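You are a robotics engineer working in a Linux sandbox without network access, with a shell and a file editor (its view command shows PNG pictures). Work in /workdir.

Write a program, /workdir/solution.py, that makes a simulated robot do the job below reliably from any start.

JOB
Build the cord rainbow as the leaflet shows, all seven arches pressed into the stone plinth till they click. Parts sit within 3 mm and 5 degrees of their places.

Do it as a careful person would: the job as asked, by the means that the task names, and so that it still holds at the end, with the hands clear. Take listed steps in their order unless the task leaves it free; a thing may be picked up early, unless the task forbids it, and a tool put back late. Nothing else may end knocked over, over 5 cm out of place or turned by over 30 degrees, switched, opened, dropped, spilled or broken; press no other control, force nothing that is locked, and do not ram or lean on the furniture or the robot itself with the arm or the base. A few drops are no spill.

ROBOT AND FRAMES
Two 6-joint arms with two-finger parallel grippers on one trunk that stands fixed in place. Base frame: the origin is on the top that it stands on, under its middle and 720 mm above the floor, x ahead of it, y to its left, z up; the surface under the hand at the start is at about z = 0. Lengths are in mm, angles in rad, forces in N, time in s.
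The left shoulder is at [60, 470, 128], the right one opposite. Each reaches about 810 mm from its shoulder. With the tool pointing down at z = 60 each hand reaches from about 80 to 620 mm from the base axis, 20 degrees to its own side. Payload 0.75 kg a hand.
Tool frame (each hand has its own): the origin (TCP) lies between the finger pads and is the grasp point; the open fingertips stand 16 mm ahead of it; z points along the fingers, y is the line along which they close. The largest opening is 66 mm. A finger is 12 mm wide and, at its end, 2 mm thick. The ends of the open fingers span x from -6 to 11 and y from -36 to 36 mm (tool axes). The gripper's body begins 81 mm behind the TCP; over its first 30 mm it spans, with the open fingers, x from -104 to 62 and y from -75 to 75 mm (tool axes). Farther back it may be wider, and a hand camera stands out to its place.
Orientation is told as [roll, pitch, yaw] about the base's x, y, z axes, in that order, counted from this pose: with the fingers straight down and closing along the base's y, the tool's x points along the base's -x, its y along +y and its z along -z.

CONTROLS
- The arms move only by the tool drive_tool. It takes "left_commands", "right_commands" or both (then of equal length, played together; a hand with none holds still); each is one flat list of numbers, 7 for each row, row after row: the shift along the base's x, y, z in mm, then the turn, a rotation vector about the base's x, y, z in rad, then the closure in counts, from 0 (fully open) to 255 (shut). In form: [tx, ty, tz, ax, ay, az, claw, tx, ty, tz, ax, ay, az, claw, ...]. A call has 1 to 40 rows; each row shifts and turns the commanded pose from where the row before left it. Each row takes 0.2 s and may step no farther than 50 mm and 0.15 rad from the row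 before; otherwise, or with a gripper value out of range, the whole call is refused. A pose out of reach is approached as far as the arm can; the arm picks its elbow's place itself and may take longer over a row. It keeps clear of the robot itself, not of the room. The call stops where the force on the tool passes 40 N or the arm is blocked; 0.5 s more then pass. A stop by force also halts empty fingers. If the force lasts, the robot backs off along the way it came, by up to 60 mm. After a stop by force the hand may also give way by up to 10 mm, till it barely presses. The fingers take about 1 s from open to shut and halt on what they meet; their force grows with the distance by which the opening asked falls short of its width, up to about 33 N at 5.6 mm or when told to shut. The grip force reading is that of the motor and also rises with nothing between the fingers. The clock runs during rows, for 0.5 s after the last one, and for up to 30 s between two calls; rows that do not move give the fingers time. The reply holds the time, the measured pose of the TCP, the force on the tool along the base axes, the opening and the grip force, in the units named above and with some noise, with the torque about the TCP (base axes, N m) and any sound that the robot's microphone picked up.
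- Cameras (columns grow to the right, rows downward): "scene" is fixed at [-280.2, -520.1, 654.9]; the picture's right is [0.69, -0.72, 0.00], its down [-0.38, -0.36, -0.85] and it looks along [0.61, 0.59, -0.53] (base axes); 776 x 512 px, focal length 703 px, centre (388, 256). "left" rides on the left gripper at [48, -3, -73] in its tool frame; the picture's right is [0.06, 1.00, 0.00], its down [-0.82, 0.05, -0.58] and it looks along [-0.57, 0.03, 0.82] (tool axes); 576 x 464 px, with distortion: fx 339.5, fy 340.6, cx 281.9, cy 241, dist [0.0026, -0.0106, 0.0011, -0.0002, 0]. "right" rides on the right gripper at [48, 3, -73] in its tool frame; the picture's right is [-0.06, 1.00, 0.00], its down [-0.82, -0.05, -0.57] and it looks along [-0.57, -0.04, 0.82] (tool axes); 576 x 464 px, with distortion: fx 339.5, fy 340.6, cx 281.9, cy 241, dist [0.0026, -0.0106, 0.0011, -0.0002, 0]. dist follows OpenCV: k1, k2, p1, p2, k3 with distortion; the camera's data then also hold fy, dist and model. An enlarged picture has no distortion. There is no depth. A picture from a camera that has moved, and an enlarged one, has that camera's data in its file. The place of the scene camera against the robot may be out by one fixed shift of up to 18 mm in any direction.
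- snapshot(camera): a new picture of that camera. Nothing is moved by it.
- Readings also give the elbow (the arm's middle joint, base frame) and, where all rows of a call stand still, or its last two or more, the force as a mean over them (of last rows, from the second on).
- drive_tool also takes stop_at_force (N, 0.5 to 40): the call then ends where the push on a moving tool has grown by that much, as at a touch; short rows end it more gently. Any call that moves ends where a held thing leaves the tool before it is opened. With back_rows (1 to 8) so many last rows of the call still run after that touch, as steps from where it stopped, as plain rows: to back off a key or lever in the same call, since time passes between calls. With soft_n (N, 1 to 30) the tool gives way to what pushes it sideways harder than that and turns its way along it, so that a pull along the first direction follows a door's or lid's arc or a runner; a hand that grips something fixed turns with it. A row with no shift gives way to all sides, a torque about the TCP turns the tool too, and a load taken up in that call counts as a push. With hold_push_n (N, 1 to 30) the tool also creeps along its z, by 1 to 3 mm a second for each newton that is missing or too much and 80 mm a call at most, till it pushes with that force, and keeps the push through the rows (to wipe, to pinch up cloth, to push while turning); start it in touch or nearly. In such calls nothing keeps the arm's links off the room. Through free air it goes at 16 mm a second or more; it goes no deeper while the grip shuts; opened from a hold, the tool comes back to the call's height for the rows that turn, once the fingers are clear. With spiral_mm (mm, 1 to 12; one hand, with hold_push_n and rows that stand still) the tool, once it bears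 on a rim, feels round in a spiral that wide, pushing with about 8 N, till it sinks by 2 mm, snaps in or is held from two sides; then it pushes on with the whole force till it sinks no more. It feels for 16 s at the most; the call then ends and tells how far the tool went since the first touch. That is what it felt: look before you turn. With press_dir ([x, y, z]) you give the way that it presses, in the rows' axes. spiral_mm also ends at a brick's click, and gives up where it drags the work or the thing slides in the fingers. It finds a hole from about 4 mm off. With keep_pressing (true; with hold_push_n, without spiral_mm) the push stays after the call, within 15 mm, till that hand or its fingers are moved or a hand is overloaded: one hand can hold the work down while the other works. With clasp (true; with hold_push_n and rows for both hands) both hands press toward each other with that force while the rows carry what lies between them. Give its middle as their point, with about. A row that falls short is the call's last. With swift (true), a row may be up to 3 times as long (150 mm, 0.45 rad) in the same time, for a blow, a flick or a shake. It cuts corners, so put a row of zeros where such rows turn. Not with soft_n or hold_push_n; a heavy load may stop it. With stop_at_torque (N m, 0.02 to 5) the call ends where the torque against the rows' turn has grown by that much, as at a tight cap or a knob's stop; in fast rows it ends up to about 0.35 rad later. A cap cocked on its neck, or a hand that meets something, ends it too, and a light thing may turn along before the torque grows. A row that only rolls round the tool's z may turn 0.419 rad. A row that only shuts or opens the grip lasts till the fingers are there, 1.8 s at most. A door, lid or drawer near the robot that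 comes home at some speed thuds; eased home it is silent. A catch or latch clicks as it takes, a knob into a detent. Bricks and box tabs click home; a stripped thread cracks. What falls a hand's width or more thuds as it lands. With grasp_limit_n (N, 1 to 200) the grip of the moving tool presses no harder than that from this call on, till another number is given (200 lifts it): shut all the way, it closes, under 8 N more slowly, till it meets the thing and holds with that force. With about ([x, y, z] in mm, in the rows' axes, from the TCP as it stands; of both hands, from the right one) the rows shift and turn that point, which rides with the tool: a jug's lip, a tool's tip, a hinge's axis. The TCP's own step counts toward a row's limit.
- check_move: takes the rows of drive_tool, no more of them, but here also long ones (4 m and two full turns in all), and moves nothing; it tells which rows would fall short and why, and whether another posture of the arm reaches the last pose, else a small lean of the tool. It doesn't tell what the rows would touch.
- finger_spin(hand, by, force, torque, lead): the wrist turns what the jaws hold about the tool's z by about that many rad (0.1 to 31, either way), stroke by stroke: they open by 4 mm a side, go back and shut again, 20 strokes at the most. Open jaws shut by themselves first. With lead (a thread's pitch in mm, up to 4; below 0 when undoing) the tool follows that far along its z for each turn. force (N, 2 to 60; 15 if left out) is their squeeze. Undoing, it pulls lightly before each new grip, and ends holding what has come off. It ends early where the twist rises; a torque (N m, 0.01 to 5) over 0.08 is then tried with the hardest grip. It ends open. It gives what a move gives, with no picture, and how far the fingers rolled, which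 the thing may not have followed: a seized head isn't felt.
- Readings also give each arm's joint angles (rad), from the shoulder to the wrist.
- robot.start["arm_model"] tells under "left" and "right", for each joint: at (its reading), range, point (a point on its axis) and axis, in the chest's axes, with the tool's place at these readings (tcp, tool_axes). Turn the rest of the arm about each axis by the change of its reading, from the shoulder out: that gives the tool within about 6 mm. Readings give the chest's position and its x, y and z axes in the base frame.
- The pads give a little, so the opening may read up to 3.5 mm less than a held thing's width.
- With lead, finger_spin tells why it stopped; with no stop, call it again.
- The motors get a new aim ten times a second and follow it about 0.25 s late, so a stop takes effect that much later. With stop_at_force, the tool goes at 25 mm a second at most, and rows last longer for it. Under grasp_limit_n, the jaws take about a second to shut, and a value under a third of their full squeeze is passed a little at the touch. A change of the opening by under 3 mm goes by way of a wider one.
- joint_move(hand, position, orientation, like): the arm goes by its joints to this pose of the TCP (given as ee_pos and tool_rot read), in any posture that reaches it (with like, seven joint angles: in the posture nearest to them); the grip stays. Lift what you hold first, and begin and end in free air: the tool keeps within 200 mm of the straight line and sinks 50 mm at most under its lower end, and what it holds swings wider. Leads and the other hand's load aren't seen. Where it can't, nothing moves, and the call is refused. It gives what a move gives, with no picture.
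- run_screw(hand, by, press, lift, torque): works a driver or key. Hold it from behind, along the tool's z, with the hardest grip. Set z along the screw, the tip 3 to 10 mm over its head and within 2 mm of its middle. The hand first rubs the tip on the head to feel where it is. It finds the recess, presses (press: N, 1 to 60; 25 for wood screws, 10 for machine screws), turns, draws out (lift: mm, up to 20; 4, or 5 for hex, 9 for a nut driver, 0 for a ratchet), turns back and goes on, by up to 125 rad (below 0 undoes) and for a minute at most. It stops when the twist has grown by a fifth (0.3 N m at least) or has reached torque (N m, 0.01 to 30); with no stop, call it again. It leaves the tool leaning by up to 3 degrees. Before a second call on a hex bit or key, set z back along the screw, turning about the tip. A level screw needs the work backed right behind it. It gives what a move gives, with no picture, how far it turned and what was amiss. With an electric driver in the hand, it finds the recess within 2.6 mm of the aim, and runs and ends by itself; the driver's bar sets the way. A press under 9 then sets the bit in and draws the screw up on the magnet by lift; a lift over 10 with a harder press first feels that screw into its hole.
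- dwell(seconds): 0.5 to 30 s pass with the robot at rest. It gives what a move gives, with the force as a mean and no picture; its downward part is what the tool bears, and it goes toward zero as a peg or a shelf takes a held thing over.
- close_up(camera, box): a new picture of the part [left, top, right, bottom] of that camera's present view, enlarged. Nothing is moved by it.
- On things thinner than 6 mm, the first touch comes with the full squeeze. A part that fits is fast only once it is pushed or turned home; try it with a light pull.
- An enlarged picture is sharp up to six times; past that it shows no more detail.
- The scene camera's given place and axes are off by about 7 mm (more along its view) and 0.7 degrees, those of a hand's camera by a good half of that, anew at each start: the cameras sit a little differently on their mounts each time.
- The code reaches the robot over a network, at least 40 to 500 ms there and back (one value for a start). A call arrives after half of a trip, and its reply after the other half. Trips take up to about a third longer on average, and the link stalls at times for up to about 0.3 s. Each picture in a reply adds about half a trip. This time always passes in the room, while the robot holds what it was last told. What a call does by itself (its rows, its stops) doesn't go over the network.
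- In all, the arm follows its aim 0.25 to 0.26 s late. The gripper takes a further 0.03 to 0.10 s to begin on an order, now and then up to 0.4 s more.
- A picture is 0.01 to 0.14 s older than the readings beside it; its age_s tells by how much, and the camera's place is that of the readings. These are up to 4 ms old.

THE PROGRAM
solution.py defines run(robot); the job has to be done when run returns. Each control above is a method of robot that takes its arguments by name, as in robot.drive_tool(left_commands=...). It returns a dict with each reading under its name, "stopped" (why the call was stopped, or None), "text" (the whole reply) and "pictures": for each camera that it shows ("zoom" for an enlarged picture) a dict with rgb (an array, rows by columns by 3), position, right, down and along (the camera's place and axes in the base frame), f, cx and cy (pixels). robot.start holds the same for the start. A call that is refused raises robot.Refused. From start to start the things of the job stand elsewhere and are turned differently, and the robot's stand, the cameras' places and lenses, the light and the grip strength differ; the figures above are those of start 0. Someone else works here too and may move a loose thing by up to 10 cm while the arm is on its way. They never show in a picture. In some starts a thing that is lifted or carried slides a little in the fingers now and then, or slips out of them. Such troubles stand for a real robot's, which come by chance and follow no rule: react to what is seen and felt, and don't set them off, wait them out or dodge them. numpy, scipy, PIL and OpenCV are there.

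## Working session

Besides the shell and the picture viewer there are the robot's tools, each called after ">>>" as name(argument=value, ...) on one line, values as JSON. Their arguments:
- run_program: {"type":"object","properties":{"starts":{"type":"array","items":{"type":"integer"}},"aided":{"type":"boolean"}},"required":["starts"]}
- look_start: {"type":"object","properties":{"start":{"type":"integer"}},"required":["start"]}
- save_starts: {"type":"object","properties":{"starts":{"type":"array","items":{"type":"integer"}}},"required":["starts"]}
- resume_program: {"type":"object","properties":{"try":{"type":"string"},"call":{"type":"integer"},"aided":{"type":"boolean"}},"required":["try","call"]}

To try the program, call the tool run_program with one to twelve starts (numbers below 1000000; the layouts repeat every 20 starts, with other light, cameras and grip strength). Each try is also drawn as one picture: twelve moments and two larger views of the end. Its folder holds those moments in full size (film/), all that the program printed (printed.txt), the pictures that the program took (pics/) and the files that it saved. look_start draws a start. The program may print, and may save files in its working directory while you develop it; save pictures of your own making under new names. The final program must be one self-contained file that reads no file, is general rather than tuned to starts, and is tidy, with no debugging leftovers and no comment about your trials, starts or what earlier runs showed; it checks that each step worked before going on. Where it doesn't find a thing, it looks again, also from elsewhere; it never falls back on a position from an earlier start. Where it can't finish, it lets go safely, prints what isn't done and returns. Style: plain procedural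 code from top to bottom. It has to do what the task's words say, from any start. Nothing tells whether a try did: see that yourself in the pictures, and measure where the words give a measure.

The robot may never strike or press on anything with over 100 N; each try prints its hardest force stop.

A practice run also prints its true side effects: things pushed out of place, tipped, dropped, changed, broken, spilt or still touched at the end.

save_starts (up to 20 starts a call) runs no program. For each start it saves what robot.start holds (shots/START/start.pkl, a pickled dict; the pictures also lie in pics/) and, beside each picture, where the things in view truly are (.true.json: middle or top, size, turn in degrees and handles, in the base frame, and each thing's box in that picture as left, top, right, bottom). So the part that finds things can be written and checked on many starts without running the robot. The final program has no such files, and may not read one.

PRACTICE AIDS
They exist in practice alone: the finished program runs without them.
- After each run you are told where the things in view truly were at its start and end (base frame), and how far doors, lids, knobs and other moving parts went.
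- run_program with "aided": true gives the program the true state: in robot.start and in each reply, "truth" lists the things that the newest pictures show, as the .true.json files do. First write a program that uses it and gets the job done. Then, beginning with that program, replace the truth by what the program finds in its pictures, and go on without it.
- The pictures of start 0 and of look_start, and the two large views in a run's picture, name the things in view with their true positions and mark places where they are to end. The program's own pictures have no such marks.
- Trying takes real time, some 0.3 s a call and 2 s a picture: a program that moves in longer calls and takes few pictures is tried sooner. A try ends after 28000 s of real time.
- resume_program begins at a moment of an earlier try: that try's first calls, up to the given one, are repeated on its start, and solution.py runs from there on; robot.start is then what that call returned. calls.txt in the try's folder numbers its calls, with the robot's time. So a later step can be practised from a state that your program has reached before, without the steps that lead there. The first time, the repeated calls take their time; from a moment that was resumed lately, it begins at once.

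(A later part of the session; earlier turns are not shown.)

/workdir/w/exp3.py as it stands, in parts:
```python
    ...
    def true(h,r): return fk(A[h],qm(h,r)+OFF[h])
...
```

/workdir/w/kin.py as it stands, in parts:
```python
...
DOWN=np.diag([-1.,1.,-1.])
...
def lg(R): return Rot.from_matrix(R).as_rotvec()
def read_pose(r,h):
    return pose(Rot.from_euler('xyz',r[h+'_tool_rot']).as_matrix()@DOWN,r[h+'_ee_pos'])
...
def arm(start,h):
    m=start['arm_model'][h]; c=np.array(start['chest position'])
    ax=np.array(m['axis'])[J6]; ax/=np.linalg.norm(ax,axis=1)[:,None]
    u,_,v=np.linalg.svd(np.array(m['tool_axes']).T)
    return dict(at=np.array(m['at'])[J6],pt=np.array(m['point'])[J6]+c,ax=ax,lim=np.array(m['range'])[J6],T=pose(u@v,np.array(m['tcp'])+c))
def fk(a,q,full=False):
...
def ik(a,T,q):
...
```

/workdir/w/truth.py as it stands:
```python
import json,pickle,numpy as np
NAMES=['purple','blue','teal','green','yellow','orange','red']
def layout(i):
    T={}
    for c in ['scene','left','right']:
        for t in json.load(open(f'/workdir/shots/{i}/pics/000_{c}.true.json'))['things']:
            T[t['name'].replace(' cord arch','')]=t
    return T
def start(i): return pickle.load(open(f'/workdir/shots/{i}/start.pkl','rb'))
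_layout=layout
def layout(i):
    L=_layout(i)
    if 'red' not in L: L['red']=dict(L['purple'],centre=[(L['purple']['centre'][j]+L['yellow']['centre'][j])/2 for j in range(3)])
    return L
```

View /workdir/w/a.png

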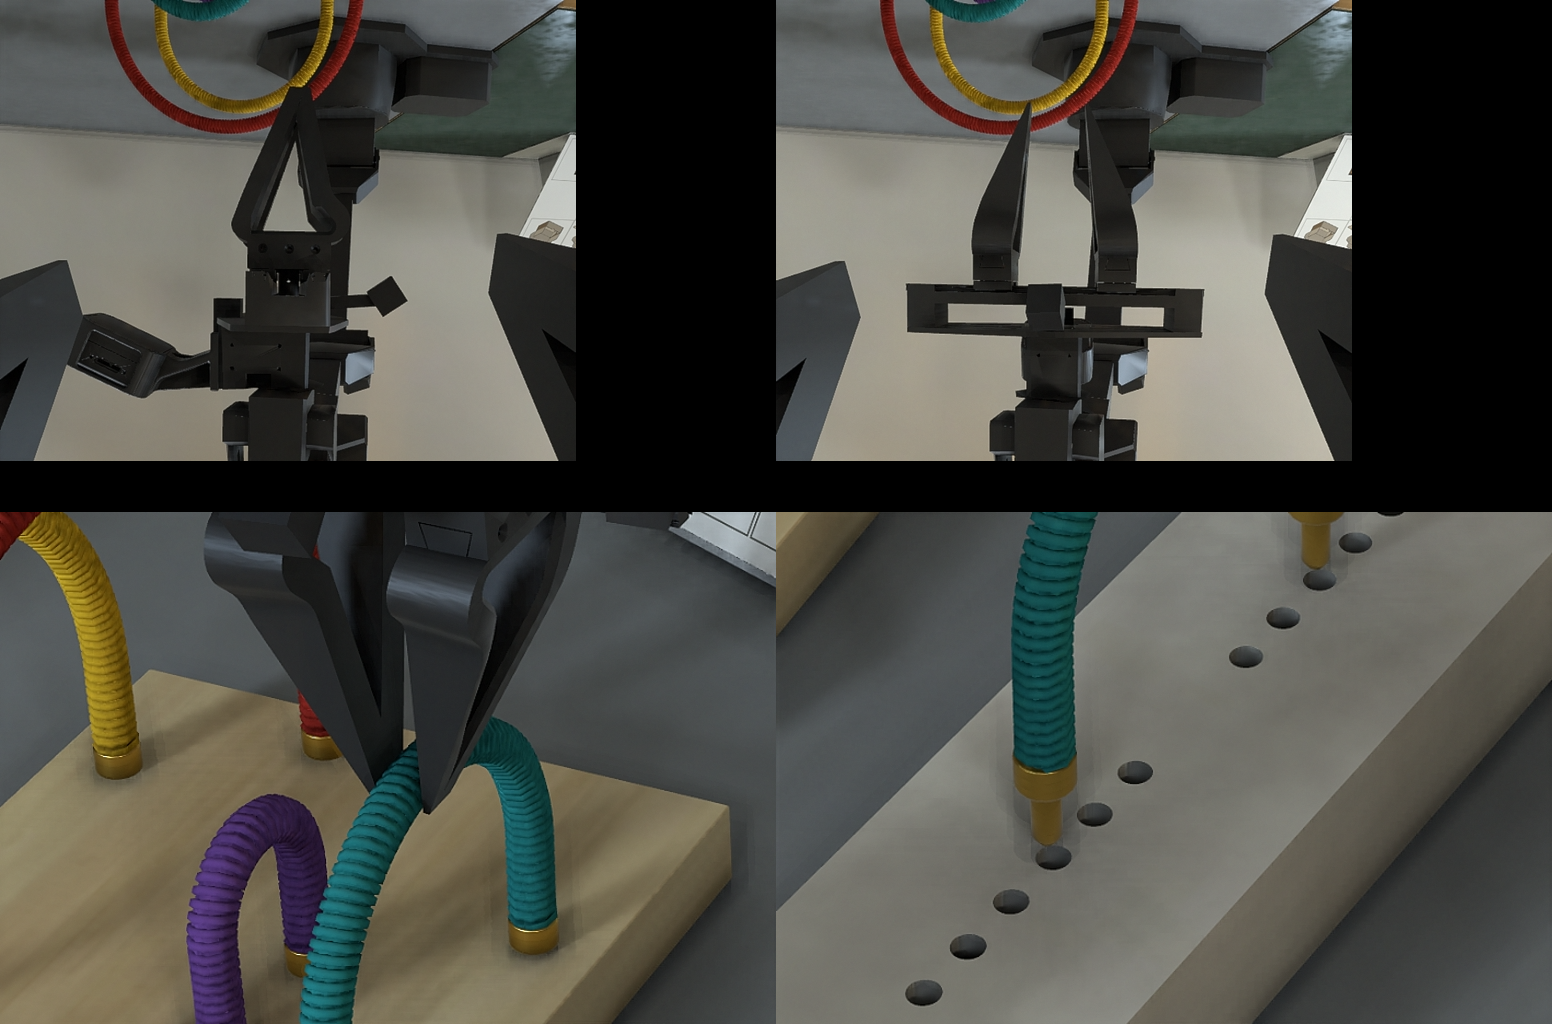

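View /workdir/w/b.png

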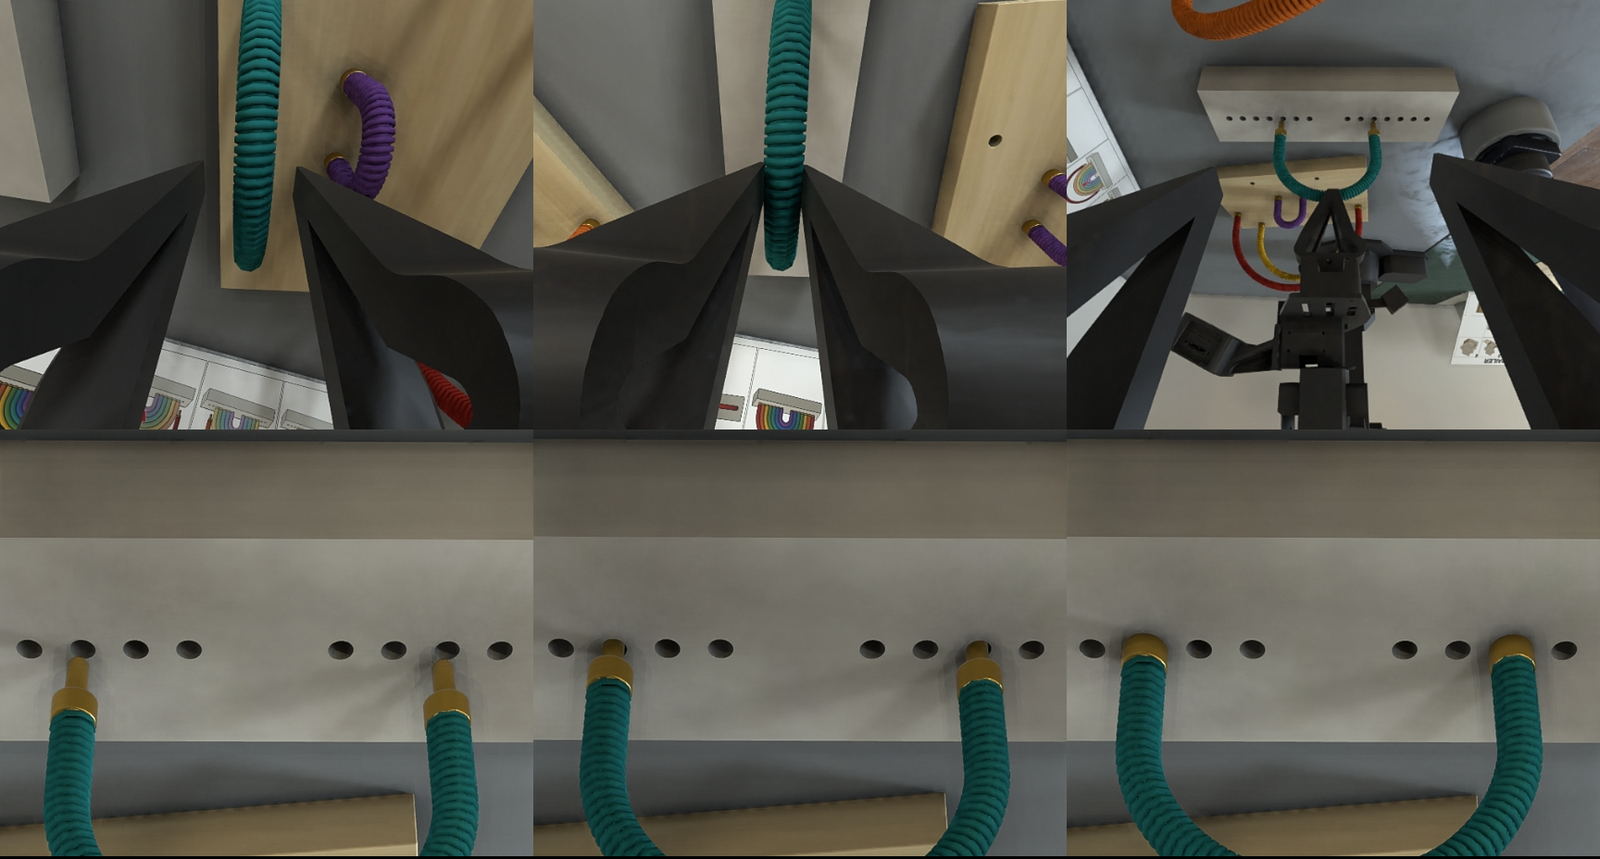

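>>> save_starts(starts=[20,21,22,23,24,25,26,27,28,29,30,31,32,33,34,35,36,37,38,39])

```text
shots/20: start.pkl, pics/000_scene.true.json, pics/000_right.true.json, pics/000_left.true.json
shots/21: start.pkl, pics/000_scene.true.json, pics/000_right.true.json, pics/000_left.true.json
shots/22: start.pkl, pics/000_scene.true.json, pics/000_right.true.json, pics/000_left.true.json
shots/23: start.pkl, pics/000_scene.true.json, pics/000_right.true.json, pics/000_left.true.json
shots/24: start.pkl, pics/000_scene.true.json, pics/000_right.true.json, pics/000_left.true.json
shots/25: start.pkl, pics/000_scene.true.json, pics/000_right.true.json, pics/000_left.true.json
shots/26: start.pkl, pics/000_scene.true.json, pics/000_right.true.json, pics/000_left.true.json
shots/27: start.pkl, pics/000_scene.true.json, pics/000_right.true.json, pics/000_left.true.json
shots/28: start.pkl, pics/000_scene.true.json, pics/000_right.true.json, pics/000_left.true.json
shots/29: start.pkl, pics/000_scene.true.json, pics/000_right.true.json, pics/000_left.true.json
shots/30: start.pkl, pics/000_scene.true.json, pics/000_right.true.json, pics/000_left.true.json
shots/31: start.pkl, pics/000_scene.true.json, pics/000_right.true.json, pics/000_left.true.json
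shots/32: start.pkl, pics/000_scene.true.json, pics/000_right.true.json, pics/000_left.true.json
shots/33: start.pkl, pics/000_scene.true.json, pics/000_right.true.json, pics/000_left.true.json
shots/34: start.pkl, pics/000_scene.true.json, pics/000_right.true.json, pics/000_left.true.json
shots/35: start.pkl, pics/000_scene.true.json, pics/000_right.true.json, pics/000_left.true.json
shots/36: start.pkl, pics/000_scene.true.json, pics/000_right.true.json, pics/000_left.true.json
shots/37: start.pkl, pics/000_scene.true.json, pics/000_right.true.json, pics/000_left.true.json
shots/38: start.pkl, pics/000_scene.true.json, pics/000_right.true.json, pics/000_left.true.json
shots/39: start.pkl, pics/000_scene.true.json, pics/000_right.true.json, pics/000_left.true.json
```

```bash
cd /workdir/w; cat > col.py <<'E'
from truth import *
import cv2
from vis0 import *
H0=dict(purple=272,blue=220,teal=180,green=118,yellow=47,orange=22,red=2)
res={n:[] for n in list(H0)+['rack','plinth']}
for i in range(40):
  s=start(i)
  for cam in ('scene','left','right'):
    p=s['pictures'][cam]; hsv=cv2.cvtColor(p['rgb'].astype(np.float32)/255,cv2.COLOR_RGB2HSV)
    for t in json.load(open(f'/workdir/shots/{i}/pics/000_{cam}.true.json'))['things']:
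        n=t['name'].split()[0]
        if 'box' not in t: continue
        l,u,r,b=t['box']; x=hsv[u:b,l:r].reshape(-1,3)
        if n in H0:
            dh=(x[:,0]-H0[n]+180)%360-180
            m=(abs(dh)<(11 if n in('yellow','orange','red') else 25))&(x[:,1]>(0.7 if n in('yellow','orange') else .35))&(x[:,2]>.1)
            if m.sum()>60: res[n].append([np.median(dh[m])+H0[n],np.median(x[m,1]),np.median(x[m,2])])
        elif t['name']=='arch rack':
            m=(abs(x[:,0]-40)<15)&(x[:,1]>.2)&(x[:,1]<.7)&(x[:,2]>.2)
            if m.sum()>500: res['rack'].append(np.median(x[m],0))
        elif 'plinth' in t['name'] and len(x)>500:
            m=x[:,2]>np.percentile(x[:,2],80); 
            if m.sum()>50: res['plinth'].append(np.median(x[m],0))
np.set_printoptions(precision=2,suppress=True)
for n,v in res.items(): print(n,len(v),*np.percentile(v,[0,5,50,95,100],axis=0).T)
E
python3 col.py
```

```text
purple 49 [267.57 268.22 277.78 286.27 291.43] [0.47 0.48 0.51 0.55 0.59] [0.14 0.15 0.24 0.35 0.39]
blue 55 [215.38 216.   217.89 219.26 220.  ] [0.59 0.61 0.65 0.69 0.7 ] [0.2  0.24 0.35 0.46 0.5 ]
teal 54 [170.77 172.45 176.68 180.36 183.49] [0.62 0.63 0.69 0.76 0.78] [0.16 0.19 0.25 0.36 0.38]
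green 48 [ 96.82  98.1  103.75 112.22 113.68] [0.41 0.45 0.5  0.54 0.59] [0.19 0.22 0.31 0.4  0.43]
yellow 45 [40.19 40.68 42.69 45.48 46.28] [0.79 0.8  0.85 0.88 0.9 ] [0.22 0.3  0.41 0.54 0.55]
orange 50 [21.77 21.84 23.05 24.12 25.  ] [0.78 0.8  0.84 0.9  0.92] [0.23 0.34 0.44 0.6  0.62]
red 48 [3.81 3.95 5.28 6.52 7.3 ] [0.75 0.77 0.81 0.87 0.91] [0.22 0.24 0.33 0.43 0.48]
rack 77 [33.96 35.28 39.64 45.42 46.67] [0.27 0.28 0.36 0.42 0.44] [0.28 0.38 0.47 0.63 0.72]
plinth 47 [ 23.43  30.    42.86 100.5  180.  ] [0.02 0.03 0.12 0.2  0.87] [0.25 0.42 0.54 0.71 0.76]
```

```bash
cd /workdir/w; cat > exp4.py <<'E'
def run(robot):
    S=robot.start; h='right'; a=arm(S,h); cmd=[read_pose(S,h)]
    np.set_printoptions(precision=1,suppress=True,linewidth=200)
    def go(qc,extra=1,tag='',n=1):
        T=fk(a,qc); d=T[:3,3]-cmd[0][:3,3]; w=lg(T[:3,:3]@cmd[0][:3,:3].T)
        r=robot.drive_tool(**{h+'_commands':[*map(float,d/n),*map(float,w/n),0]*n+[0]*7*extra}); cmd[0]=T
        q=ik(a,read_pose(r,h),qc)[0]; print(tag,(qc-q)*1000,(q-a['at'])*1000,r['stopped'] or '')
        return q
    q=ik(a,cmd[0],a['at'])[0]
    for i in range(3): go(q,tag='still')
    for i in range(16): q[0]+=.0015; go(q,tag='j0')
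    for i in range(4): go(q,tag='still')
    for i in range(12): q+=np.array([1.5,3,-2,1.5,1.5,1.5])/1000; go(q,tag='all')
    for i in range(8): q+=np.array([1.5,3,-2,1.5,1.5,1.5])/1000; go(q,extra=5,tag='all long')
    for i in range(4):
        q[0]+=.3; go(q,tag='big+',n=4,extra=2); go(q,tag='still'); q[0]-=.3; go(q,tag='big-',n=4,extra=2);go(q,tag='still')
    r=robot.drive_tool(right_commands=[0,0,-10,0,0,0,0]*3,left_commands=[0,0,10,0,0,0,0]*3)
    print(r['text'])
E
cat kin.py exp4.py > ../solution.py
```

```text
(no output)
```

>>> run_program(starts=[2,3,5], aided=true)

```text
start 2: the program ran to its end; ended at 75 s after 60 calls; force stops 0; side effects: none; picture: runs/008_start2/film.png
truly, at the start (base frame, mm): stone plinth middle [226.0, 29.0, 17.0], turned -36.0 degrees; purple cord arch middle [268.0, 269.0, 43.0], turned 23.0 degrees; blue cord arch middle [304.0, -325.0, 50.0], turned -29.0 degrees; teal cord arch middle [285.0, 229.0, 57.0], turned 23.0 degrees; green cord arch middle [326.0, -286.0, 64.0], turned -29.0 degrees; yellow cord arch middle [233.0, 350.0, 71.0], turned 23.0 degrees; orange cord arch middle [347.0, -248.0, 78.0], turned -29.0 degrees; red cord arch middle [250.0, 310.0, 85.0], turned 23.0 degrees; arch rack middle [326.0, -286.0, 11.0], turned -119.0 degrees; small fringe tier middle [410.0, -500.0, 18.0], turned -159.0 degrees; spacer bead middle [260.0, -530.0, 8.0], turned 90.0 degrees; spacer bead middle [320.0, -565.0, 8.0], turned 90.0 degrees; arch rack middle [259.0, 290.0, 11.0], turned -67.0 degrees; spacer bead middle [255.0, -610.0, 8.0], turned 90.0 degrees; spacer bead middle [320.0, -650.0, 8.0], turned 90.0 degrees; large fringe tier middle [440.0, -630.0, 22.0], turned 127.0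 degrees
truly, at the end (base frame, mm): stone plinth middle [226.0, 29.0, 17.0], turned -36.0 degrees; purple cord arch middle [268.0, 269.0, 43.0], turned 23.0 degrees; blue cord arch middle [304.0, -325.0, 50.0], turned -29.0 degrees; teal cord arch middle [285.0, 229.0, 57.0], turned 23.0 degrees; green cord arch middle [326.0, -286.0, 64.0], turned -29.0 degrees; yellow cord arch middle [233.0, 350.0, 71.0], turned 23.0 degrees; orange cord arch middle [347.0, -248.0, 78.0], turned -29.0 degrees; red cord arch middle [250.0, 310.0, 85.0], turned 23.0 degrees; arch rack middle [326.0, -286.0, 11.0], turned -119.0 degrees; small fringe tier middle [410.0, -500.0, 18.0], turned -159.0 degrees; spacer bead middle [260.0, -530.0, 8.0], turned 90.0 degrees; spacer bead middle [320.0, -565.0, 8.0], turned 90.0 degrees; large fringe tier middle [440.0, -630.0, 22.0], turned 127.0 degrees; arch rack middle [259.0, 290.0, 11.0], turned -67.0 degrees; tree leaflet middle [629.0, -540.0, 133.0], turned -90.0 degrees
0.3] [ 46.   35.5 -21.4  18.   17.8  22.9] 
all long [ 1.5  9.2 -6.8  5.   5.5  1.1] [ 46.5  38.4 -24.1  19.2  18.3  23.6] 
all long [ 3.6 10.1 -6.   2.1  5.3  4.5] [ 45.9  40.4 -27.   23.6  20.   21.7] 
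all long [ 4.9 12.7 -7.6  3.6  6.9  5.7] [ 46.2  40.9 -27.4  23.6  19.9  22. ] 
all long [ 0.7  6.6 -8.   1.5  4.6  1.1] [ 51.9  50.  -29.   27.2  23.8  28.1] 
all long [ 0.1  8.3 -8.7  2.8  6.2 -1.5] [ 53.9  51.3 -30.2  27.5  23.6  32.2] 
big+ [ 7.2  6.8 -6.3 -1.3 -1.9  1.8] [346.8  52.8 -32.6  31.5  31.7  28.8] 
still [ 7.1  6.3 -4.8 -1.3 -2.9  1.7] [346.9  53.3 -34.1  31.5  32.7  29. ] 
big- [  6.3   2.5   7.6   0.9 -10.2  13. ] [ 47.7  57.1 -46.6  29.3  40.1  17.7] 
still [  6.5   1.8   8.9   0.9 -10.9  13.2] [ 47.5  57.8 -47.9  29.3  40.7  17.5] 
big+ [ 5.9  3.4  0.8  3.7 -4.   6.3] [348.1  56.2 -39.8  26.5  33.8  24.4] 
still [ 6.1  2.4  1.3  3.1 -5.4  6.4] [347.9  57.2 -40.2  27.1  35.3  24.3] 
big- [-0.9  2.7 -2.7 -1.9 -1.3  7.7] [ 54.9  56.9 -36.2  32.1  31.1  23. ] 
still [-0.7  2.4 -2.4 -1.9 -1.3  7.8] [ 54.8  57.2 -36.5  32.1  31.1  22.9] 
big+ [ 1.2  1.4 -2.2  1.2 -2.4 -0.7] [352.8  58.2 -36.8  29.   32.2  31.4] 
still [ 1.1  0.9 -1.   1.2 -3.1 -0.8] [352.9  58.7 -37.9  29.1  32.9  31.5] 
big- [-4.   2.7 -1.6 -0.9 -1.5  2.7] [ 58.1  56.9 -37.3  31.2  31.4  28. ] 
still [-4.6  2.5 -1.1  0.2 -1.2  0.3] [ 58.6  57.1 -37.9  30.1  31.   30.4] 
big+ [ 0.   2.8 -6.1  2.1 -0.  -1.7] [354.   56.8 -32.8  28.1  29.9  32.4] 
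still [-0.1  2.2 -4.6  2.1 -1.  -1.8] [354.1  57.4 -34.3  28.1  30.9  32.5] 
big- [-4.   2.  -8.2 -0.2  1.3  1. ] [ 58.   57.6 -30.7  30.5  28.5  29.7] 
still [-4.2  2.9 -8.3  0.3  2.5  0.8] [ 58.3  56.7 -30.6  29.9  27.4  29.9] 
time: 75.2
left_ee_pos: [393.8, 470.1, 294.1]
left_tool_rot: [0.002, 0.0, 0.002]
left_ft_force: [-11.9, 0.0, -9.3]
left_wrist_torque: [-0.05, -0.38, 0.0]
left_width: 66.1
left_gripper_force: 0.2
left_joint angles: [0.002, -0.063, 0.0, 1.424, -0.002, 1.782, 0.002]
left_elbow: [100.2, 467.9, 431.4]
right_ee_pos: [321.6, -378.6, 234.7]
right_tool_rot: [0.011, 0.068, 0.033]
right_ft_force: [6.9, 3.0, 7.0]
right_wrist_torque: [-0.12, 0.31, -0.02]
right_width: 66.0
right_gripper_force: 0.1
right_joint angles: [0.316, -0.23, 0.0, 1.799, 0.028, 1.634, 0.283]
right_elbow: [50.2, -472.5, 430.9]
left joints allow a turn about the tool's z of: [2.967, -2.967]
right joints allow a turn about the tool's z of: [2.618, -3.316]
chest position: [0.1, -0.0, 128.2]
chest axes: [[1.0, 0.0, 0.0], [0.0, 1.0, 0.0], [0.0, 0.0, 1.0]]

start 3: the program ran to its end; ended at 79 s after 60 calls; force stops 0; side effects: none; picture: runs/008_start3/film.png
truly, at the start (base frame, mm): stone plinth middle [233.0, 10.0, 17.0], turned 105.0 degrees; purple cord arch middle [286.0, 262.0, 43.0], turned -23.0 degrees; blue cord arch middle [235.0, -280.0, 50.0], turned 14.0 degrees; teal cord arch middle [268.0, 222.0, 57.0], turned -23.0 degrees; green cord arch middle [224.0, -238.0, 64.0], turned 14.0 degrees; yellow cord arch middle [320.0, 343.0, 71.0], turned -23.0 degrees; orange cord arch middle [213.0, -195.0, 78.0], turned 14.0 degrees; red cord arch middle [303.0, 302.0, 85.0], turned -23.0 degrees; small fringe tier middle [360.0, -500.0, 18.0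], turned -159.0 degrees; spacer bead middle [210.0, -530.0, 8.0], turned 90.0 degrees; spacer bead middle [270.0, -565.0, 8.0], turned 90.0 degrees; arch rack middle [224.0, -238.0, 11.0], turned -76.0 degrees; arch rack middle [294.0, 282.0, 11.0], turned -113.0 degrees; spacer bead middle [205.0, -610.0, 8.0], turned 90.0 degrees; spacer bead middle [270.0, -650.0, 8.0], turned 90.0 degrees; large fringe tier middle [390.0, -630.0, 22.0], turned 127.0 degrees
truly, at the end (base frame, mm): stone plinth middle [233.0, 10.0, 17.0], turned 105.0 degrees; purple cord arch middle [286.0, 262.0, 43.0], turned -23.0 degrees; blue cord arch middle [235.0, -280.0, 50.0], turned 14.0 degrees; teal cord arch middle [268.0, 222.0, 57.0], turned -23.0 degrees; green cord arch middle [224.0, -238.0, 64.0], turned 14.0 degrees; yellow cord arch middle [320.0, 343.0, 71.0], turned -23.0 degrees; orange cord arch middle [213.0, -195.0, 78.0], turned 14.0 degrees; red cord arch middle [303.0, 302.0, 85.0], turned -23.0 degrees; small fringe tier middle [360.0, -500.0, 18.0], turned -159.0 degrees; arch rack middle [224.0, -238.0, 11.0], turned -76.0 degrees; spacer bead middle [210.0, -530.0, 8.0], turned 90.0 degrees; spacer bead middle [270.0, -565.0, 8.0], turned 90.0 degrees; spacer bead middle [205.0, -610.0, 8.0], turned 90.0 degrees; large fringe tier middle [390.0, -630.0, 22.0], turned 127.0 degrees; spacer bead middle [270.0, -650.0, 8.0], turned 90.0 degrees; arch rack middle [294.0, 282.0, 11.0], turned -113.0 degrees
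. ] 
all long [  0.9  13.2 -12.1   3.2   6.6  -0.4] [ 47.7  36.2 -20.7  20.3  17.9  23.3] 
all long [  1.7  16.5 -13.2   5.4   8.9   0.6] [ 48.4  35.9 -21.5  19.6  17.1  23.8] 
all long [  4.1  10.9 -13.   -0.4   4.3   3.4] [ 47.5  44.6 -23.7  26.9  23.2  22.6] 
all long [  5.5  12.9 -12.5   1.    4.4   2.8] [ 47.6  45.5 -26.2  27.   24.6  24.6] 
all long [  5.4  15.2 -12.6   2.4   4.7   2.6] [ 49.2  46.2 -28.1  27.1  25.8  26.3] 
big+ [  8.8  11.3 -12.2  -1.1   0.9   4.2] [345.8  50.1 -28.5  30.6  29.6  24.7] 
still [  8.4  11.3 -11.1  -0.8   0.8   3.9] [346.2  50.1 -29.6  30.3  29.7  25. ] 
big- [-10.9   9.3  -8.1   2.9  -0.3  -4.6] [ 65.5  52.1 -32.6  26.6  30.8  33.5] 
still [-10.7   8.9  -6.7   2.9  -1.2  -4.4] [ 65.3  52.6 -34.   26.6  31.7  33.3] 
big+ [ 4.4  9.  -5.8  3.8 -1.7  5.8] [350.2  52.5 -34.9  25.7  32.1  23.1] 
still [ 4.   8.7 -5.2  3.8 -1.9  5.5] [350.6  52.7 -35.5  25.7  32.4  23.4] 
big- [ 0.5  3.4 -4.3  1.3 -2.1  5.5] [ 54.1  58.  -36.4  28.2  32.6  23.5] 
still [ 1.2  2.9 -3.5  1.3 -2.3  6.1] [ 53.4  58.5 -37.2  28.2  32.8  22.8] 
big+ [12.6  4.6 -4.4 -0.4  0.6  9.1] [342.   56.8 -36.3  29.9  29.9  19.8] 
still [12.2  4.3 -3.5 -0.5 -0.   8.7] [342.4  57.1 -37.2  30.   30.5  20.2] 
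big- [ 2.5  2.6 -1.4  0.1 -0.5  2.1] [ 52.1  58.8 -39.3  29.4  31.   26.8] 
still [ 2.6  2.2 -0.8  0.1 -0.8  2.3] [ 52.   59.2 -39.9  29.4  31.3  26.6] 
big+ [ 0.7  4.3 -2.4  1.5  0.4 -0.4] [354.   57.1 -38.4  28.   30.1  29.3] 
still [ 0.3  4.  -1.8  1.5  0.1 -0.7] [354.3  57.4 -38.9  28.   30.4  29.6] 
big- [ 2.4  3.3 -4.4 -0.8  1.   7.9] [ 52.2  58.2 -36.3  30.3  29.5  21. ] 
still [ 2.7  3.8 -5.5 -0.8  1.6  8.2] [ 51.9  57.6 -35.2  30.3  28.9  20.8] 
time: 78.9
left_ee_pos: [394.1, 469.5, 309.4]
left_tool_rot: [0.0, 0.002, -0.002]
left_ft_force: [-11.1, -1.5, -9.2]
left_wrist_torque: [0.02, -0.23, 0.0]
left_width: 65.8
left_gripper_force: 0.0
left_joint angles: [0.002, -0.049, 0.0, 1.354, 0.0, 1.838, -0.002]
left_elbow: [105.6, 470.8, 432.5]
right_ee_pos: [272.2, -385.2, 251.4]
right_tool_rot: [0.009, 0.071, 0.036]
right_ft_force: [8.6, 4.4, 6.5]
right_wrist_torque: [-0.04, 0.27, -0.03]
right_width: 66.1
right_gripper_force: 0.1
right_joint angles: [0.353, -0.386, 0.0, 1.881, 0.03, 1.71, 0.318]
right_elbow: [4.9, -490.4, 428.0]
left joints allow a turn about the tool's z of: [2.967, -2.967]
right joints allow a turn about the tool's z of: [2.618, -3.316]
chest position: [0.0, -0.0, 128.0]
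chest axes: [[1.0, 0.0, 0.0], [0.0, 1.0, 0.0], [0.0, 0.0, 1.0]]

start 5: the program ran to its end; ended at 74 s after 60 calls; force stops 0; side effects: none; picture: runs/008_start5/film.png
truly, at the start (base frame, mm): stone plinth middle [199.0, -7.0, 17.0], turned -57.0 degrees; purple cord arch middle [162.0, 223.0, 43.0], turned 5.0 degrees; blue cord arch middle [224.0, -302.0, 50.0], turned -25.0 degrees; teal cord arch middle [166.0, 179.0, 57.0], turned 5.0 degrees; green cord arch middle [243.0, -262.0, 64.0], turned -25.0 degrees; yellow cord arch middle [155.0, 311.0, 71.0], turned 5.0 degrees; orange cord arch middle [261.0, -222.0, 78.0], turned -25.0 degrees; red cord arch middle [158.0, 267.0, 85.0], turned 5.0 degrees; arch rack middle [243.0, -262.0, 11.0], turned -115.0 degrees; small fringe tier middle [310.0, -500.0, 18.0], turned -159.0 degrees; arch rack middle [160.0, 245.0, 11.0], turned -85.0 degrees; spacer bead middle [220.0, -565.0, 8.0], turned 90.0 degrees; tree leaflet middle [529.0, -540.0, 133.0], turned -90.0 degrees; rainbow leaflet middle [495.0, -66.0, 133.0], turned -92.0 degrees
truly, at the end (base frame, mm): stone plinth middle [199.0, -7.0, 17.0], turned -57.0 degrees; purple cord arch middle [162.0, 223.0, 43.0], turned 5.0 degrees; blue cord arch middle [224.0, -302.0, 50.0], turned -25.0 degrees; teal cord arch middle [166.0, 179.0, 57.0], turned 5.0 degrees; green cord arch middle [243.0, -262.0, 64.0], turned -25.0 degrees; yellow cord arch middle [155.0, 311.0, 71.0], turned 5.0 degrees; orange cord arch middle [261.0, -222.0, 78.0], turned -25.0 degrees; red cord arch middle [158.0, 267.0, 85.0], turned 5.0 degrees; arch rack middle [243.0, -262.0, 11.0], turned -115.0 degrees; small fringe tier middle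 [310.0, -500.0, 18.0], turned -159.0 degrees; rainbow leaflet middle [495.0, -66.0, 133.0], turned -92.0 degrees; arch rack middle [160.0, 245.0, 11.0], turned -85.0 degrees; spacer bead middle [220.0, -565.0, 8.0], turned 90.0 degrees; tree leaflet middle [529.0, -540.0, 133.0], turned -90.0 degrees; large fringe tier middle [340.0, -630.0, 22.0], turned 127.0 degrees
0.6 -1.8] [ 46.5  37.5 -25.9  21.4  22.8  24.2] 
all long [ 1.7 11.5 -6.5  3.5  3.  -0.8] [ 47.5  37.1 -26.4  20.2  21.9  24.7] 
all long [ 2.  14.1 -8.2  5.   4.5 -0.4] [ 48.6  37.5 -26.7  20.2  21.9  25.8] 
all long [ 0.1 11.9 -9.7  5.6  5.  -3.5] [ 52.   42.7 -27.3  21.   22.9  30.4] 
all long [ -0.1  14.4 -10.9   7.1   6.1  -1.7] [ 53.7  43.2 -28.   21.   23.2  30.1] 
all long [ 1.9  8.9 -9.   0.   4.6  2.1] [ 53.2  51.7 -31.9  29.6  26.3  27.8] 
big+ [ 5.7  6.1 -1.8  2.1 -3.8  1.6] [349.4  54.5 -39.1  27.6  34.7  28.3] 
still [ 5.5  5.6 -0.6  2.  -4.5  1.4] [349.6  55.  -40.3  27.6  35.4  28.5] 
big- [ 4.3  7.6 -1.4 -0.5 -2.6  5.1] [ 50.8  53.  -39.5  30.2  33.5  24.8] 
still [ 4.5  7.4 -1.1 -0.5 -2.6  5.3] [ 50.6  53.2 -39.8  30.2  33.5  24.6] 
big+ [ 7.9  5.3 -7.6  1.5 -1.7  4.7] [347.3  55.3 -33.3  28.2  32.6  25.2] 
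still [ 7.7  4.9 -6.8  1.5 -2.   4.5] [347.5  55.7 -34.1  28.2  32.9  25.4] 
big- [-2.2  7.1 -9.5  3.4  0.9  4.4] [ 57.3  53.6 -31.4  26.3  30.   25.5] 
still [-0.9  6.9 -8.6  1.7  1.4  5. ] [ 56.   53.7 -32.3  28.   29.5  24.9] 
big+ [ 5.1  5.3 -8.6 -0.6  0.7 -0.8] [350.   55.3 -32.3  30.2  30.2  30.6] 
still [ 5.6  6.1 -9.  -1.4  2.2  2.3] [349.6  54.5 -31.9  31.1  28.7  27.6] 
big- [ 0.8  7.1 -7.7 -0.3  1.6  0.8] [ 54.4  53.5 -33.2  29.9  29.3  29. ] 
still [ 0.7  6.5 -6.8 -0.3  1.2  0.8] [ 54.4  54.1 -34.1  29.9  29.7  29.1] 
big+ [ 2.5  5.8 -9.9  0.4 -0.5 -2. ] [352.7  54.8 -31.   29.3  31.4  31.9] 
still [  3.    6.2 -10.2  -0.4   0.1  -0.8] [352.1  54.4 -30.7  30.   30.8  30.7] 
big- [ 0.1  7.1 -9.1  1.1  4.5  2.8] [ 55.   53.5 -31.8  28.5  26.4  27.1] 
still [ 0.4  6.9 -8.9  1.2  4.5  3. ] [ 54.8  53.7 -32.   28.5  26.4  26.8] 
time: 73.7
left_ee_pos: [394.8, 469.2, 229.5]
left_tool_rot: [0.0, 0.017, 0.002]
left_ft_force: [-6.6, -1.0, -9.3]
left_wrist_torque: [0.02, -0.35, 0.04]
left_width: 66.0
left_gripper_force: 0.0
left_joint angles: [0.002, -0.07, 0.0, 1.648, 0.0, 1.581, 0.002]
left_elbow: [97.0, 467.5, 431.4]
right_ee_pos: [265.1, -300.0, 304.9]
right_tool_rot: [-0.021, 0.072, 0.035]
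right_ft_force: [10.1, 8.1, 9.0]
right_wrist_torque: [-0.21, 0.32, 0.0]
right_width: 65.9
right_gripper_force: 0.1
right_joint angles: [0.672, -0.232, 0.0, 1.566, 0.028, 1.88, 0.644]
right_elbow: [48.9, -478.8, 433.5]
left joints allow a turn about the tool's z of: [2.967, -2.967]
right joints allow a turn about the tool's z of: [2.269, -3.665]
chest position: [0.2, -0.1, 128.0]
chest axes: [[1.0, 0.0, 0.0], [0.0, 1.0, 0.0], [0.0, 0.0, 1.0]]
```

```bash
cd /workdir; ls -ld --time-style=full-iso runs/*/printed.txt | tail -3; d=$(ls -d runs/* | tail -1); head -60 $d/printed.txt | cut -c1-330
```

```text
-rw-r--r-- 1 agent agent 5127 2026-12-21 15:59:32.839466488 +0000 runs/008_start2/printed.txt
-rw-r--r-- 1 agent agent 5208 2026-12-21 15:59:39.254312815 +0000 runs/008_start3/printed.txt
-rw-r--r-- 1 agent agent 5134 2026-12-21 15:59:34.475002618 +0000 runs/008_start5/printed.txt
still [ 0.7  0.5 -0.8  2.4 -0.  -0.5] [ 0.5  0.1 -0.1 -2.7  0.9  0.4] 
still [ 0.3  0.3 -0.6  2.4 -0.  -0.8] [ 0.8  0.3 -0.3 -2.7  0.9  0.7] 
still [ 0.3  0.3 -0.6  2.4 -0.  -0.8] [ 0.8  0.3 -0.3 -2.7  0.9  0.7] 
j0 [ 1.8  0.3 -0.6  2.4 -0.  -0.8] [ 0.8  0.3 -0.3 -2.7  0.9  0.7] 
j0 [-1.2 -0.1  0.1  2.3 -0.3 -3.4] [ 5.4  0.7 -1.  -2.7  1.2  3.3] 
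j0 [-0.1 -0.3  0.3  2.4 -0.3 -1.7] [ 5.7  0.9 -1.2 -2.7  1.2  1.6] 
j0 [-1.7  1.3 -1.9  3.6  1.9 -4.4] [ 8.8 -0.7  1.  -3.9 -1.   4.3] 
j0 [-0.   0.9 -1.1 -1.7  1.4  0.8] [ 8.6 -0.3  0.2  1.4 -0.5 -1. ] 
j0 [ 1.2  0.7 -1.  -1.7  1.4  0.5] [ 8.9 -0.1  0.1  1.4 -0.6 -0.6] 
j0 [ 2.7  0.8 -1.4 -1.7  1.8  0.5] [ 8.9 -0.2  0.5  1.4 -0.9 -0.6] 
j0 [ 4.2  0.9 -1.9 -1.7  2.1  0.5] [ 8.9 -0.3  1.   1.4 -1.3 -0.6] 
j0 [ 5.4  1.3 -2.6 -1.7  2.5  0.3] [ 9.2 -0.7  1.7  1.4 -1.6 -0.4] 
j0 [ 6.9  0.9 -2.2 -1.7  2.5  0.2] [ 9.3 -0.3  1.3  1.4 -1.6 -0.3] 
j0 [-1.1  0.3 -2.4  3.   2.6 -1.5] [18.7  0.3  1.5 -3.3 -1.7  1.4] 
j0 [ 0.4  0.3 -2.4  3.   2.6 -1.5] [18.7  0.3  1.5 -3.3 -1.7  1.4] 
j0 [ 0.8  0.4 -2.5  3.   2.6 -0.6] [19.9  0.2  1.6 -3.3 -1.7  0.5] 
j0 [ 1.4  0.3 -2.4  3.   2.6 -1.5] [20.7  0.3  1.5 -3.3 -1.7  1.4] 
j0 [ 2.7  0.7 -3.1  3.   2.9 -1.7] [21.  -0.1  2.2 -3.3 -2.   1.6] 
j0 [ 1.9  0.5 -1.9 -0.9  2.   0.6] [23.2  0.1  1.   0.5 -1.1 -0.7] 
still [ 1.9  0.5 -1.9 -0.9  2.   1.6] [23.2  0.1  1.   0.5 -1.1 -1.7] 
still [ 1.9  0.5 -1.9 -0.9  2.   1.6] [23.2  0.1  1.   0.5 -1.1 -1.7] 
still [ 1.9  0.5 -1.9 -0.9  2.   1.6] [23.2  0.1  1.   0.5 -1.1 -1.7] 
still [ 1.9  0.5 -1.9 -0.9  2.   1.6] [23.2  0.1  1.   0.5 -1.1 -1.7] 
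all [ 3.8  3.9 -3.5 -1.5  1.7  2.7] [22.8 -0.3  0.6  2.6  0.7 -1.3] 
all [ 6.5  7.2 -5.8 -0.9  3.7  3.1] [21.6 -0.6  0.9  3.5  0.2 -0.2] 
all [ 6.3  9.8 -7.1  0.6  4.9  2.8] [23.4 -0.2  0.2  3.5  0.5  1.6] 
all [ 4.  12.2 -8.9  2.1  6.8  0.5] [27.1  0.4  0.   3.6  0.1  5.3] 
all [ 2.2  9.6 -9.1  1.8  4.7  0.2] [30.4  6.  -1.8  5.4  3.7  7.2] 
all [  3.4  12.3 -10.5   3.3   5.8   1.3] [30.7  6.3 -2.4  5.4  4.1  7.5] 
all [  1.4  14.2 -11.1   4.7   7.1  -0.7] [34.2  7.4 -3.8  5.4  4.3 11.1] 
all [ 4.1  9.3 -7.4 -1.3  1.1  1.2] [33.  15.3 -9.5 13.  11.8 10.7] 
all [ 4.3 12.6 -9.2  1.5  3.8  3.9] [34.3 15.1 -9.7 11.7 10.6  9.5] 
all [ 6.9  9.4 -6.7  0.5  3.6  5.5] [ 33.3  21.2 -14.3  14.2  12.3   9.4] 
all [ 5.8 13.  -8.8  3.2  6.3  4.9] [ 35.8  20.6 -14.1  13.   11.1  11.5] 
all [ 2.5  7.8 -4.4  3.5  1.6  1.3] [ 40.6  28.8 -20.5  14.1  17.3  16.6] 
all long [ 3.4 10.  -4.6  5.   2.1  2.1] [ 41.2  29.6 -22.3  14.1  18.3  17.2] 
all long [-0.3 12.6 -6.5  6.3  4.1 -1.6] [ 46.4  30.  -22.4  14.3  17.8  22.5] 
all long [ 1.1  8.2 -5.   0.7  0.6 -1.8] [ 46.5  37.5 -25.9  21.4  22.8  24.2] 
all long [ 1.7 11.5 -6.5  3.5  3.  -0.8] [ 47.5  37.1 -26.4  20.2  21.9  24.7] 
all long [ 2.  14.1 -8.2  5.   4.5 -0.4] [ 48.6  37.5 -26.7  20.2  21.9  25.8] 
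all long [ 0.1 11.9 -9.7  5.6  5.  -3.5] [ 52.   42.7 -27.3  21.   22.9  30.4] 
all long [ -0.1  14.4 -10.9   7.1   6.1  -1.7] [ 53.7  43.2 -28.   21.   23.2  30.1] 
all long [ 1.9  8.9 -9.   0.   4.6  2.1] [ 53.2  51.7 -31.9  29.6  26.3  27.8] 
big+ [ 5.7  6.1 -1.8  2.1 -3.8  1.6] [349.4  54.5 -39.1  27.6  34.7  28.3] 
still [ 5.5  5.6 -0.6  2.  -4.5  1.4] [349.6  55.  -40.3  27.6  35.4  28.5] 
big- [ 4.3  7.6 -1.4 -0.5 -2.6  5.1] [ 50.8  53.  -39.5  30.2  33.5  24.8] 
still [ 4.5  7.4 -1.1 -0.5 -2.6  5.3] [ 50.6  53.2 -39.8  30.2  33.5  24.6] 
big+ [ 7.9  5.3 -7.6  1.5 -1.7  4.7] [347.3  55.3 -33.3  28.2  32.6  25.2] 
still [ 7.7  4.9 -6.8  1.5 -2.   4.5] [347.5  55.7 -34.1  28.2  32.9  25.4] 
big- [-2.2  7.1 -9.5  3.4  0.9  4.4] [ 57.3  53.6 -31.4  26.3  30.   25.5] 
still [-0.9  6.9 -8.6  1.7  1.4  5. ] [ 56.   53.7 -32.3  28.   29.5  24.9] 
big+ [ 5.1  5.3 -8.6 -0.6  0.7 -0.8] [350.   55.3 -32.3  30.2  30.2  30.6] 
still [ 5.6  6.1 -9.  -1.4  2.2  2.3] [349.6  54.5 -31.9  31.1  28.7  27.6] 
big- [ 0.8  7.1 -7.7 -0.3  1.6  0.8] [ 54.4  53.5 -33.2  29.9  29.3  29. ] 
still [ 0.7  6.5 -6.8 -0.3  1.2  0.8] [ 54.4  54.1 -34.1  29.9  29.7  29.1] 
big+ [ 2.5  5.8 -9.9  0.4 -0.5 -2. ] [352.7  54.8 -31.   29.3  31.4  31.9] 
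still [  3.    6.2 -10.2  -0.4   0.1  -0.8] [352.1  54.4 -30.7  30.   30.8  30.7] 
big- [ 0.1  7.1 -9.1  1.1  4.5  2.8] [ 55.   53.5 -31.8  28.5  26.4  27.1] 
still [ 0.4  6.9 -8.9  1.2  4.5  3. ] [ 54.8  53.7 -32.   28.5  26.4  26.8] 
time: 73.7
```

```bash
cd /workdir/w; cat > exp5.py <<'E'
def run(robot):
    S=robot.start; h='right'; a=arm(S,h); cmd=[read_pose(S,h)]
    np.set_printoptions(precision=1,suppress=True,linewidth=200)
    def go(qc,tag=''):
        T=fk(a,qc)
        r=robot.joint_move(hand=h,position=T[:3,3].tolist(),orientation=Rot.from_matrix(T[:3,:3]@DOWN).as_euler('xyz').tolist(),like=np.insert(qc,2,0).tolist())
        q=ik(a,read_pose(r,h),qc)[0]; print(tag,r['time'],(qc-q)*1000,(q-a['at'])*1000,r['stopped'] or '')
        return q
    q=ik(a,cmd[0],a['at'])[0]
    for i in range(10): q[0]+=.0015; go(q,tag='j0')
    for i in range(12): q+=np.array([1.5,3,-2,1.5,1.5,1.5])/1000; go(q,tag='all')
    for i in range(3):
        q[0]+=.3; go(q,tag='big+'); q[0]-=.3; go(q,tag='big-')
    def step(row,tag,**kw):
        r=robot.drive_tool(right_commands=row,**kw); print(tag,r['time'],r['right_ee_pos'],np.array(r['right_tool_rot'])*1000,r['stopped'] or '')
    step([0]*7,'zero')
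    for i in range(8): step([0,0.01,0,0,0,0,0]+[0]*7,'tiny')
    for i in range(12): step([0,0.5,0,0,0,0,0]+[0]*7,'y.5')
    for i in range(8): step([0,0.1,0,0,0,0,0]*5+[0]*7,'y.1x5')
    for i in range(10): step([0,0,-2,0,0,0,0]+[0]*7,'z-2')
E
cat kin.py exp5.py > ../solution.py
```

```text
(no output)
```

>>> run_program(starts=[5])

```text
start 5: the program ran to its end; ended at 70 s after 67 calls; force stops 0; side effects: none; picture: runs/009_start5/film.png
truly, at the start (base frame, mm): stone plinth middle [199.0, -7.0, 17.0], turned -57.0 degrees; purple cord arch middle [162.0, 223.0, 43.0], turned 5.0 degrees; blue cord arch middle [224.0, -302.0, 50.0], turned -25.0 degrees; teal cord arch middle [166.0, 179.0, 57.0], turned 5.0 degrees; green cord arch middle [243.0, -262.0, 64.0], turned -25.0 degrees; yellow cord arch middle [155.0, 311.0, 71.0], turned 5.0 degrees; orange cord arch middle [261.0, -222.0, 78.0], turned -25.0 degrees; red cord arch middle [158.0, 267.0, 85.0], turned 5.0 degrees; arch rack middle [243.0, -262.0, 11.0], turned -115.0 degrees; small fringe tier middle [310.0, -500.0, 18.0], turned -159.0 degrees; arch rack middle [160.0, 245.0, 11.0], turned -85.0 degrees; spacer bead middle [220.0, -565.0, 8.0], turned 90.0 degrees; tree leaflet middle [529.0, -540.0, 133.0], turned -90.0 degrees; rainbow leaflet middle [495.0, -66.0, 133.0], turned -92.0 degrees
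truly, at the end (base frame, mm): stone plinth middle [199.0, -7.0, 17.0], turned -57.0 degrees; purple cord arch middle [162.0, 223.0, 43.0], turned 5.0 degrees; blue cord arch middle [224.0, -302.0, 50.0], turned -25.0 degrees; teal cord arch middle [166.0, 179.0, 57.0], turned 5.0 degrees; green cord arch middle [243.0, -262.0, 64.0], turned -25.0 degrees; yellow cord arch middle [155.0, 311.0, 71.0], turned 5.0 degrees; orange cord arch middle [261.0, -222.0, 78.0], turned -25.0 degrees; red cord arch middle [158.0, 267.0, 85.0], turned 5.0 degrees; arch rack middle [243.0, -262.0, 11.0], turned -115.0 degrees; small fringe tier middle [310.0, -500.0, 18.0], turned -159.0 degrees; arch rack middle [160.0, 245.0, 11.0], turned -85.0 degrees; rainbow leaflet middle [495.0, -66.0, 133.0], turned -92.0 degrees; spacer bead middle [220.0, -565.0, 8.0], turned 90.0 degrees; tree leaflet middle [529.0, -540.0, 133.0], turned -90.0 degrees
  15.7  17.9] 
big+ 19.0 [  3.1   0.7 -12.6   3.3   3.4  -2.9] [331.1  35.9 -12.3  14.3  15.5  20.8] 
big- 20.2 [ -6.9   2.4 -12.4   1.6   4.    1.4] [ 41.   34.2 -12.5  16.1  14.9  16.5] 
big+ 21.3 [  3.1   0.6 -11.5   2.5   2.9  -1.2] [331.1  36.  -13.4  15.1  16.   19.1] 
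big- 22.5 [-4.8  1.2 -9.8 -0.7  3.   2.6] [ 39.   35.4 -15.1  18.4  15.9  15.3] 
big+ 23.6 [  6.5   1.  -11.1   1.    3.3   1.5] [327.7  35.6 -13.8  16.7  15.6  16.4] 
big- 24.8 [-4.6 -0.4 -9.1 -2.7  1.5  1.1] [ 38.7  37.1 -15.8  20.3  17.4  16.8] 
zero 25.6 [262.9, -309.4, 337.4] [-12.  47.  28.] 
tiny 26.6 [263.0, -309.4, 337.5] [-12.  47.  28.] 
tiny 27.6 [263.1, -309.4, 337.6] [-12.  47.  28.] 
tiny 28.6 [263.1, -309.4, 337.7] [-12.  47.  28.] 
tiny 29.6 [263.2, -309.2, 337.7] [-12.  47.  28.] 
tiny 30.6 [263.3, -309.3, 337.8] [-12.  47.  26.] 
tiny 31.6 [263.4, -309.3, 337.8] [-12.  47.  26.] 
tiny 32.6 [263.4, -309.4, 337.8] [-12.  47.  26.] 
tiny 33.6 [263.5, -309.4, 337.9] [-12.  47.  26.] 
y.5 34.6 [263.5, -309.4, 337.9] [-14.  47.  26.] 
y.5 35.6 [263.6, -309.3, 337.8] [-14.  47.  23.] 
y.5 36.7 [263.7, -309.2, 337.9] [-14.  47.  24.] 
y.5 37.7 [263.7, -309.2, 338.0] [-14.  47.  24.] 
y.5 38.7 [263.7, -308.2, 337.4] [-16.  49.  23.] 
y.5 39.7 [263.7, -308.1, 337.6] [-14.  49.  23.] 
y.5 40.7 [263.3, -307.2, 337.2] [-16.  49.  23.] 
y.5 41.7 [263.4, -307.2, 337.3] [-16.  49.  23.] 
y.5 42.7 [263.4, -307.1, 337.3] [-16.  49.  23.] 
y.5 43.7 [263.0, -306.3, 337.3] [-16.  49.  23.] 
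y.5 44.7 [263.8, -305.8, 337.1] [-16.  51.  23.] 
y.5 45.8 [263.7, -304.8, 336.7] [-17.  51.  23.] 
y.1x5 47.6 [263.8, -304.6, 337.1] [-16.  51.  23.] 
y.1x5 49.5 [263.6, -303.8, 337.2] [-16.  51.  23.] 
y.1x5 51.3 [263.8, -303.6, 337.3] [-16.  49.  23.] 
y.1x5 53.1 [263.8, -303.0, 337.2] [-17.  51.  23.] 
y.1x5 54.9 [264.3, -302.4, 337.1] [-17.  51.  23.] 
y.1x5 56.7 [264.4, -302.3, 337.3] [-17.  51.  23.] 
y.1x5 58.5 [264.1, -301.4, 337.3] [-17.  51.  23.] 
y.1x5 60.3 [264.2, -301.3, 337.4] [-17.  51.  23.] 
z-2 61.3 [264.1, -300.9, 337.4] [-16.  49.  23.] 
z-2 62.3 [264.5, -300.4, 335.8] [-16.  49.  23.] 
z-2 63.3 [265.3, -300.0, 333.1] [-17.  51.  23.] 
z-2 64.3 [265.7, -299.7, 330.6] [-18.  51.  21.] 
z-2 65.3 [266.3, -299.0, 327.1] [-19.  52.  23.] 
z-2 66.4 [266.6, -298.5, 324.2] [-21.  54.  23.] 
z-2 67.4 [266.6, -298.3, 321.8] [-23.  54.  23.] 
z-2 68.4 [267.1, -298.0, 318.7] [-24.  58.  23.] 
z-2 69.4 [266.6, -297.5, 316.4] [-24.  58.  23.] 
z-2 70.4 [266.8, -297.0, 314.6] [-26.  59.  23.]
```

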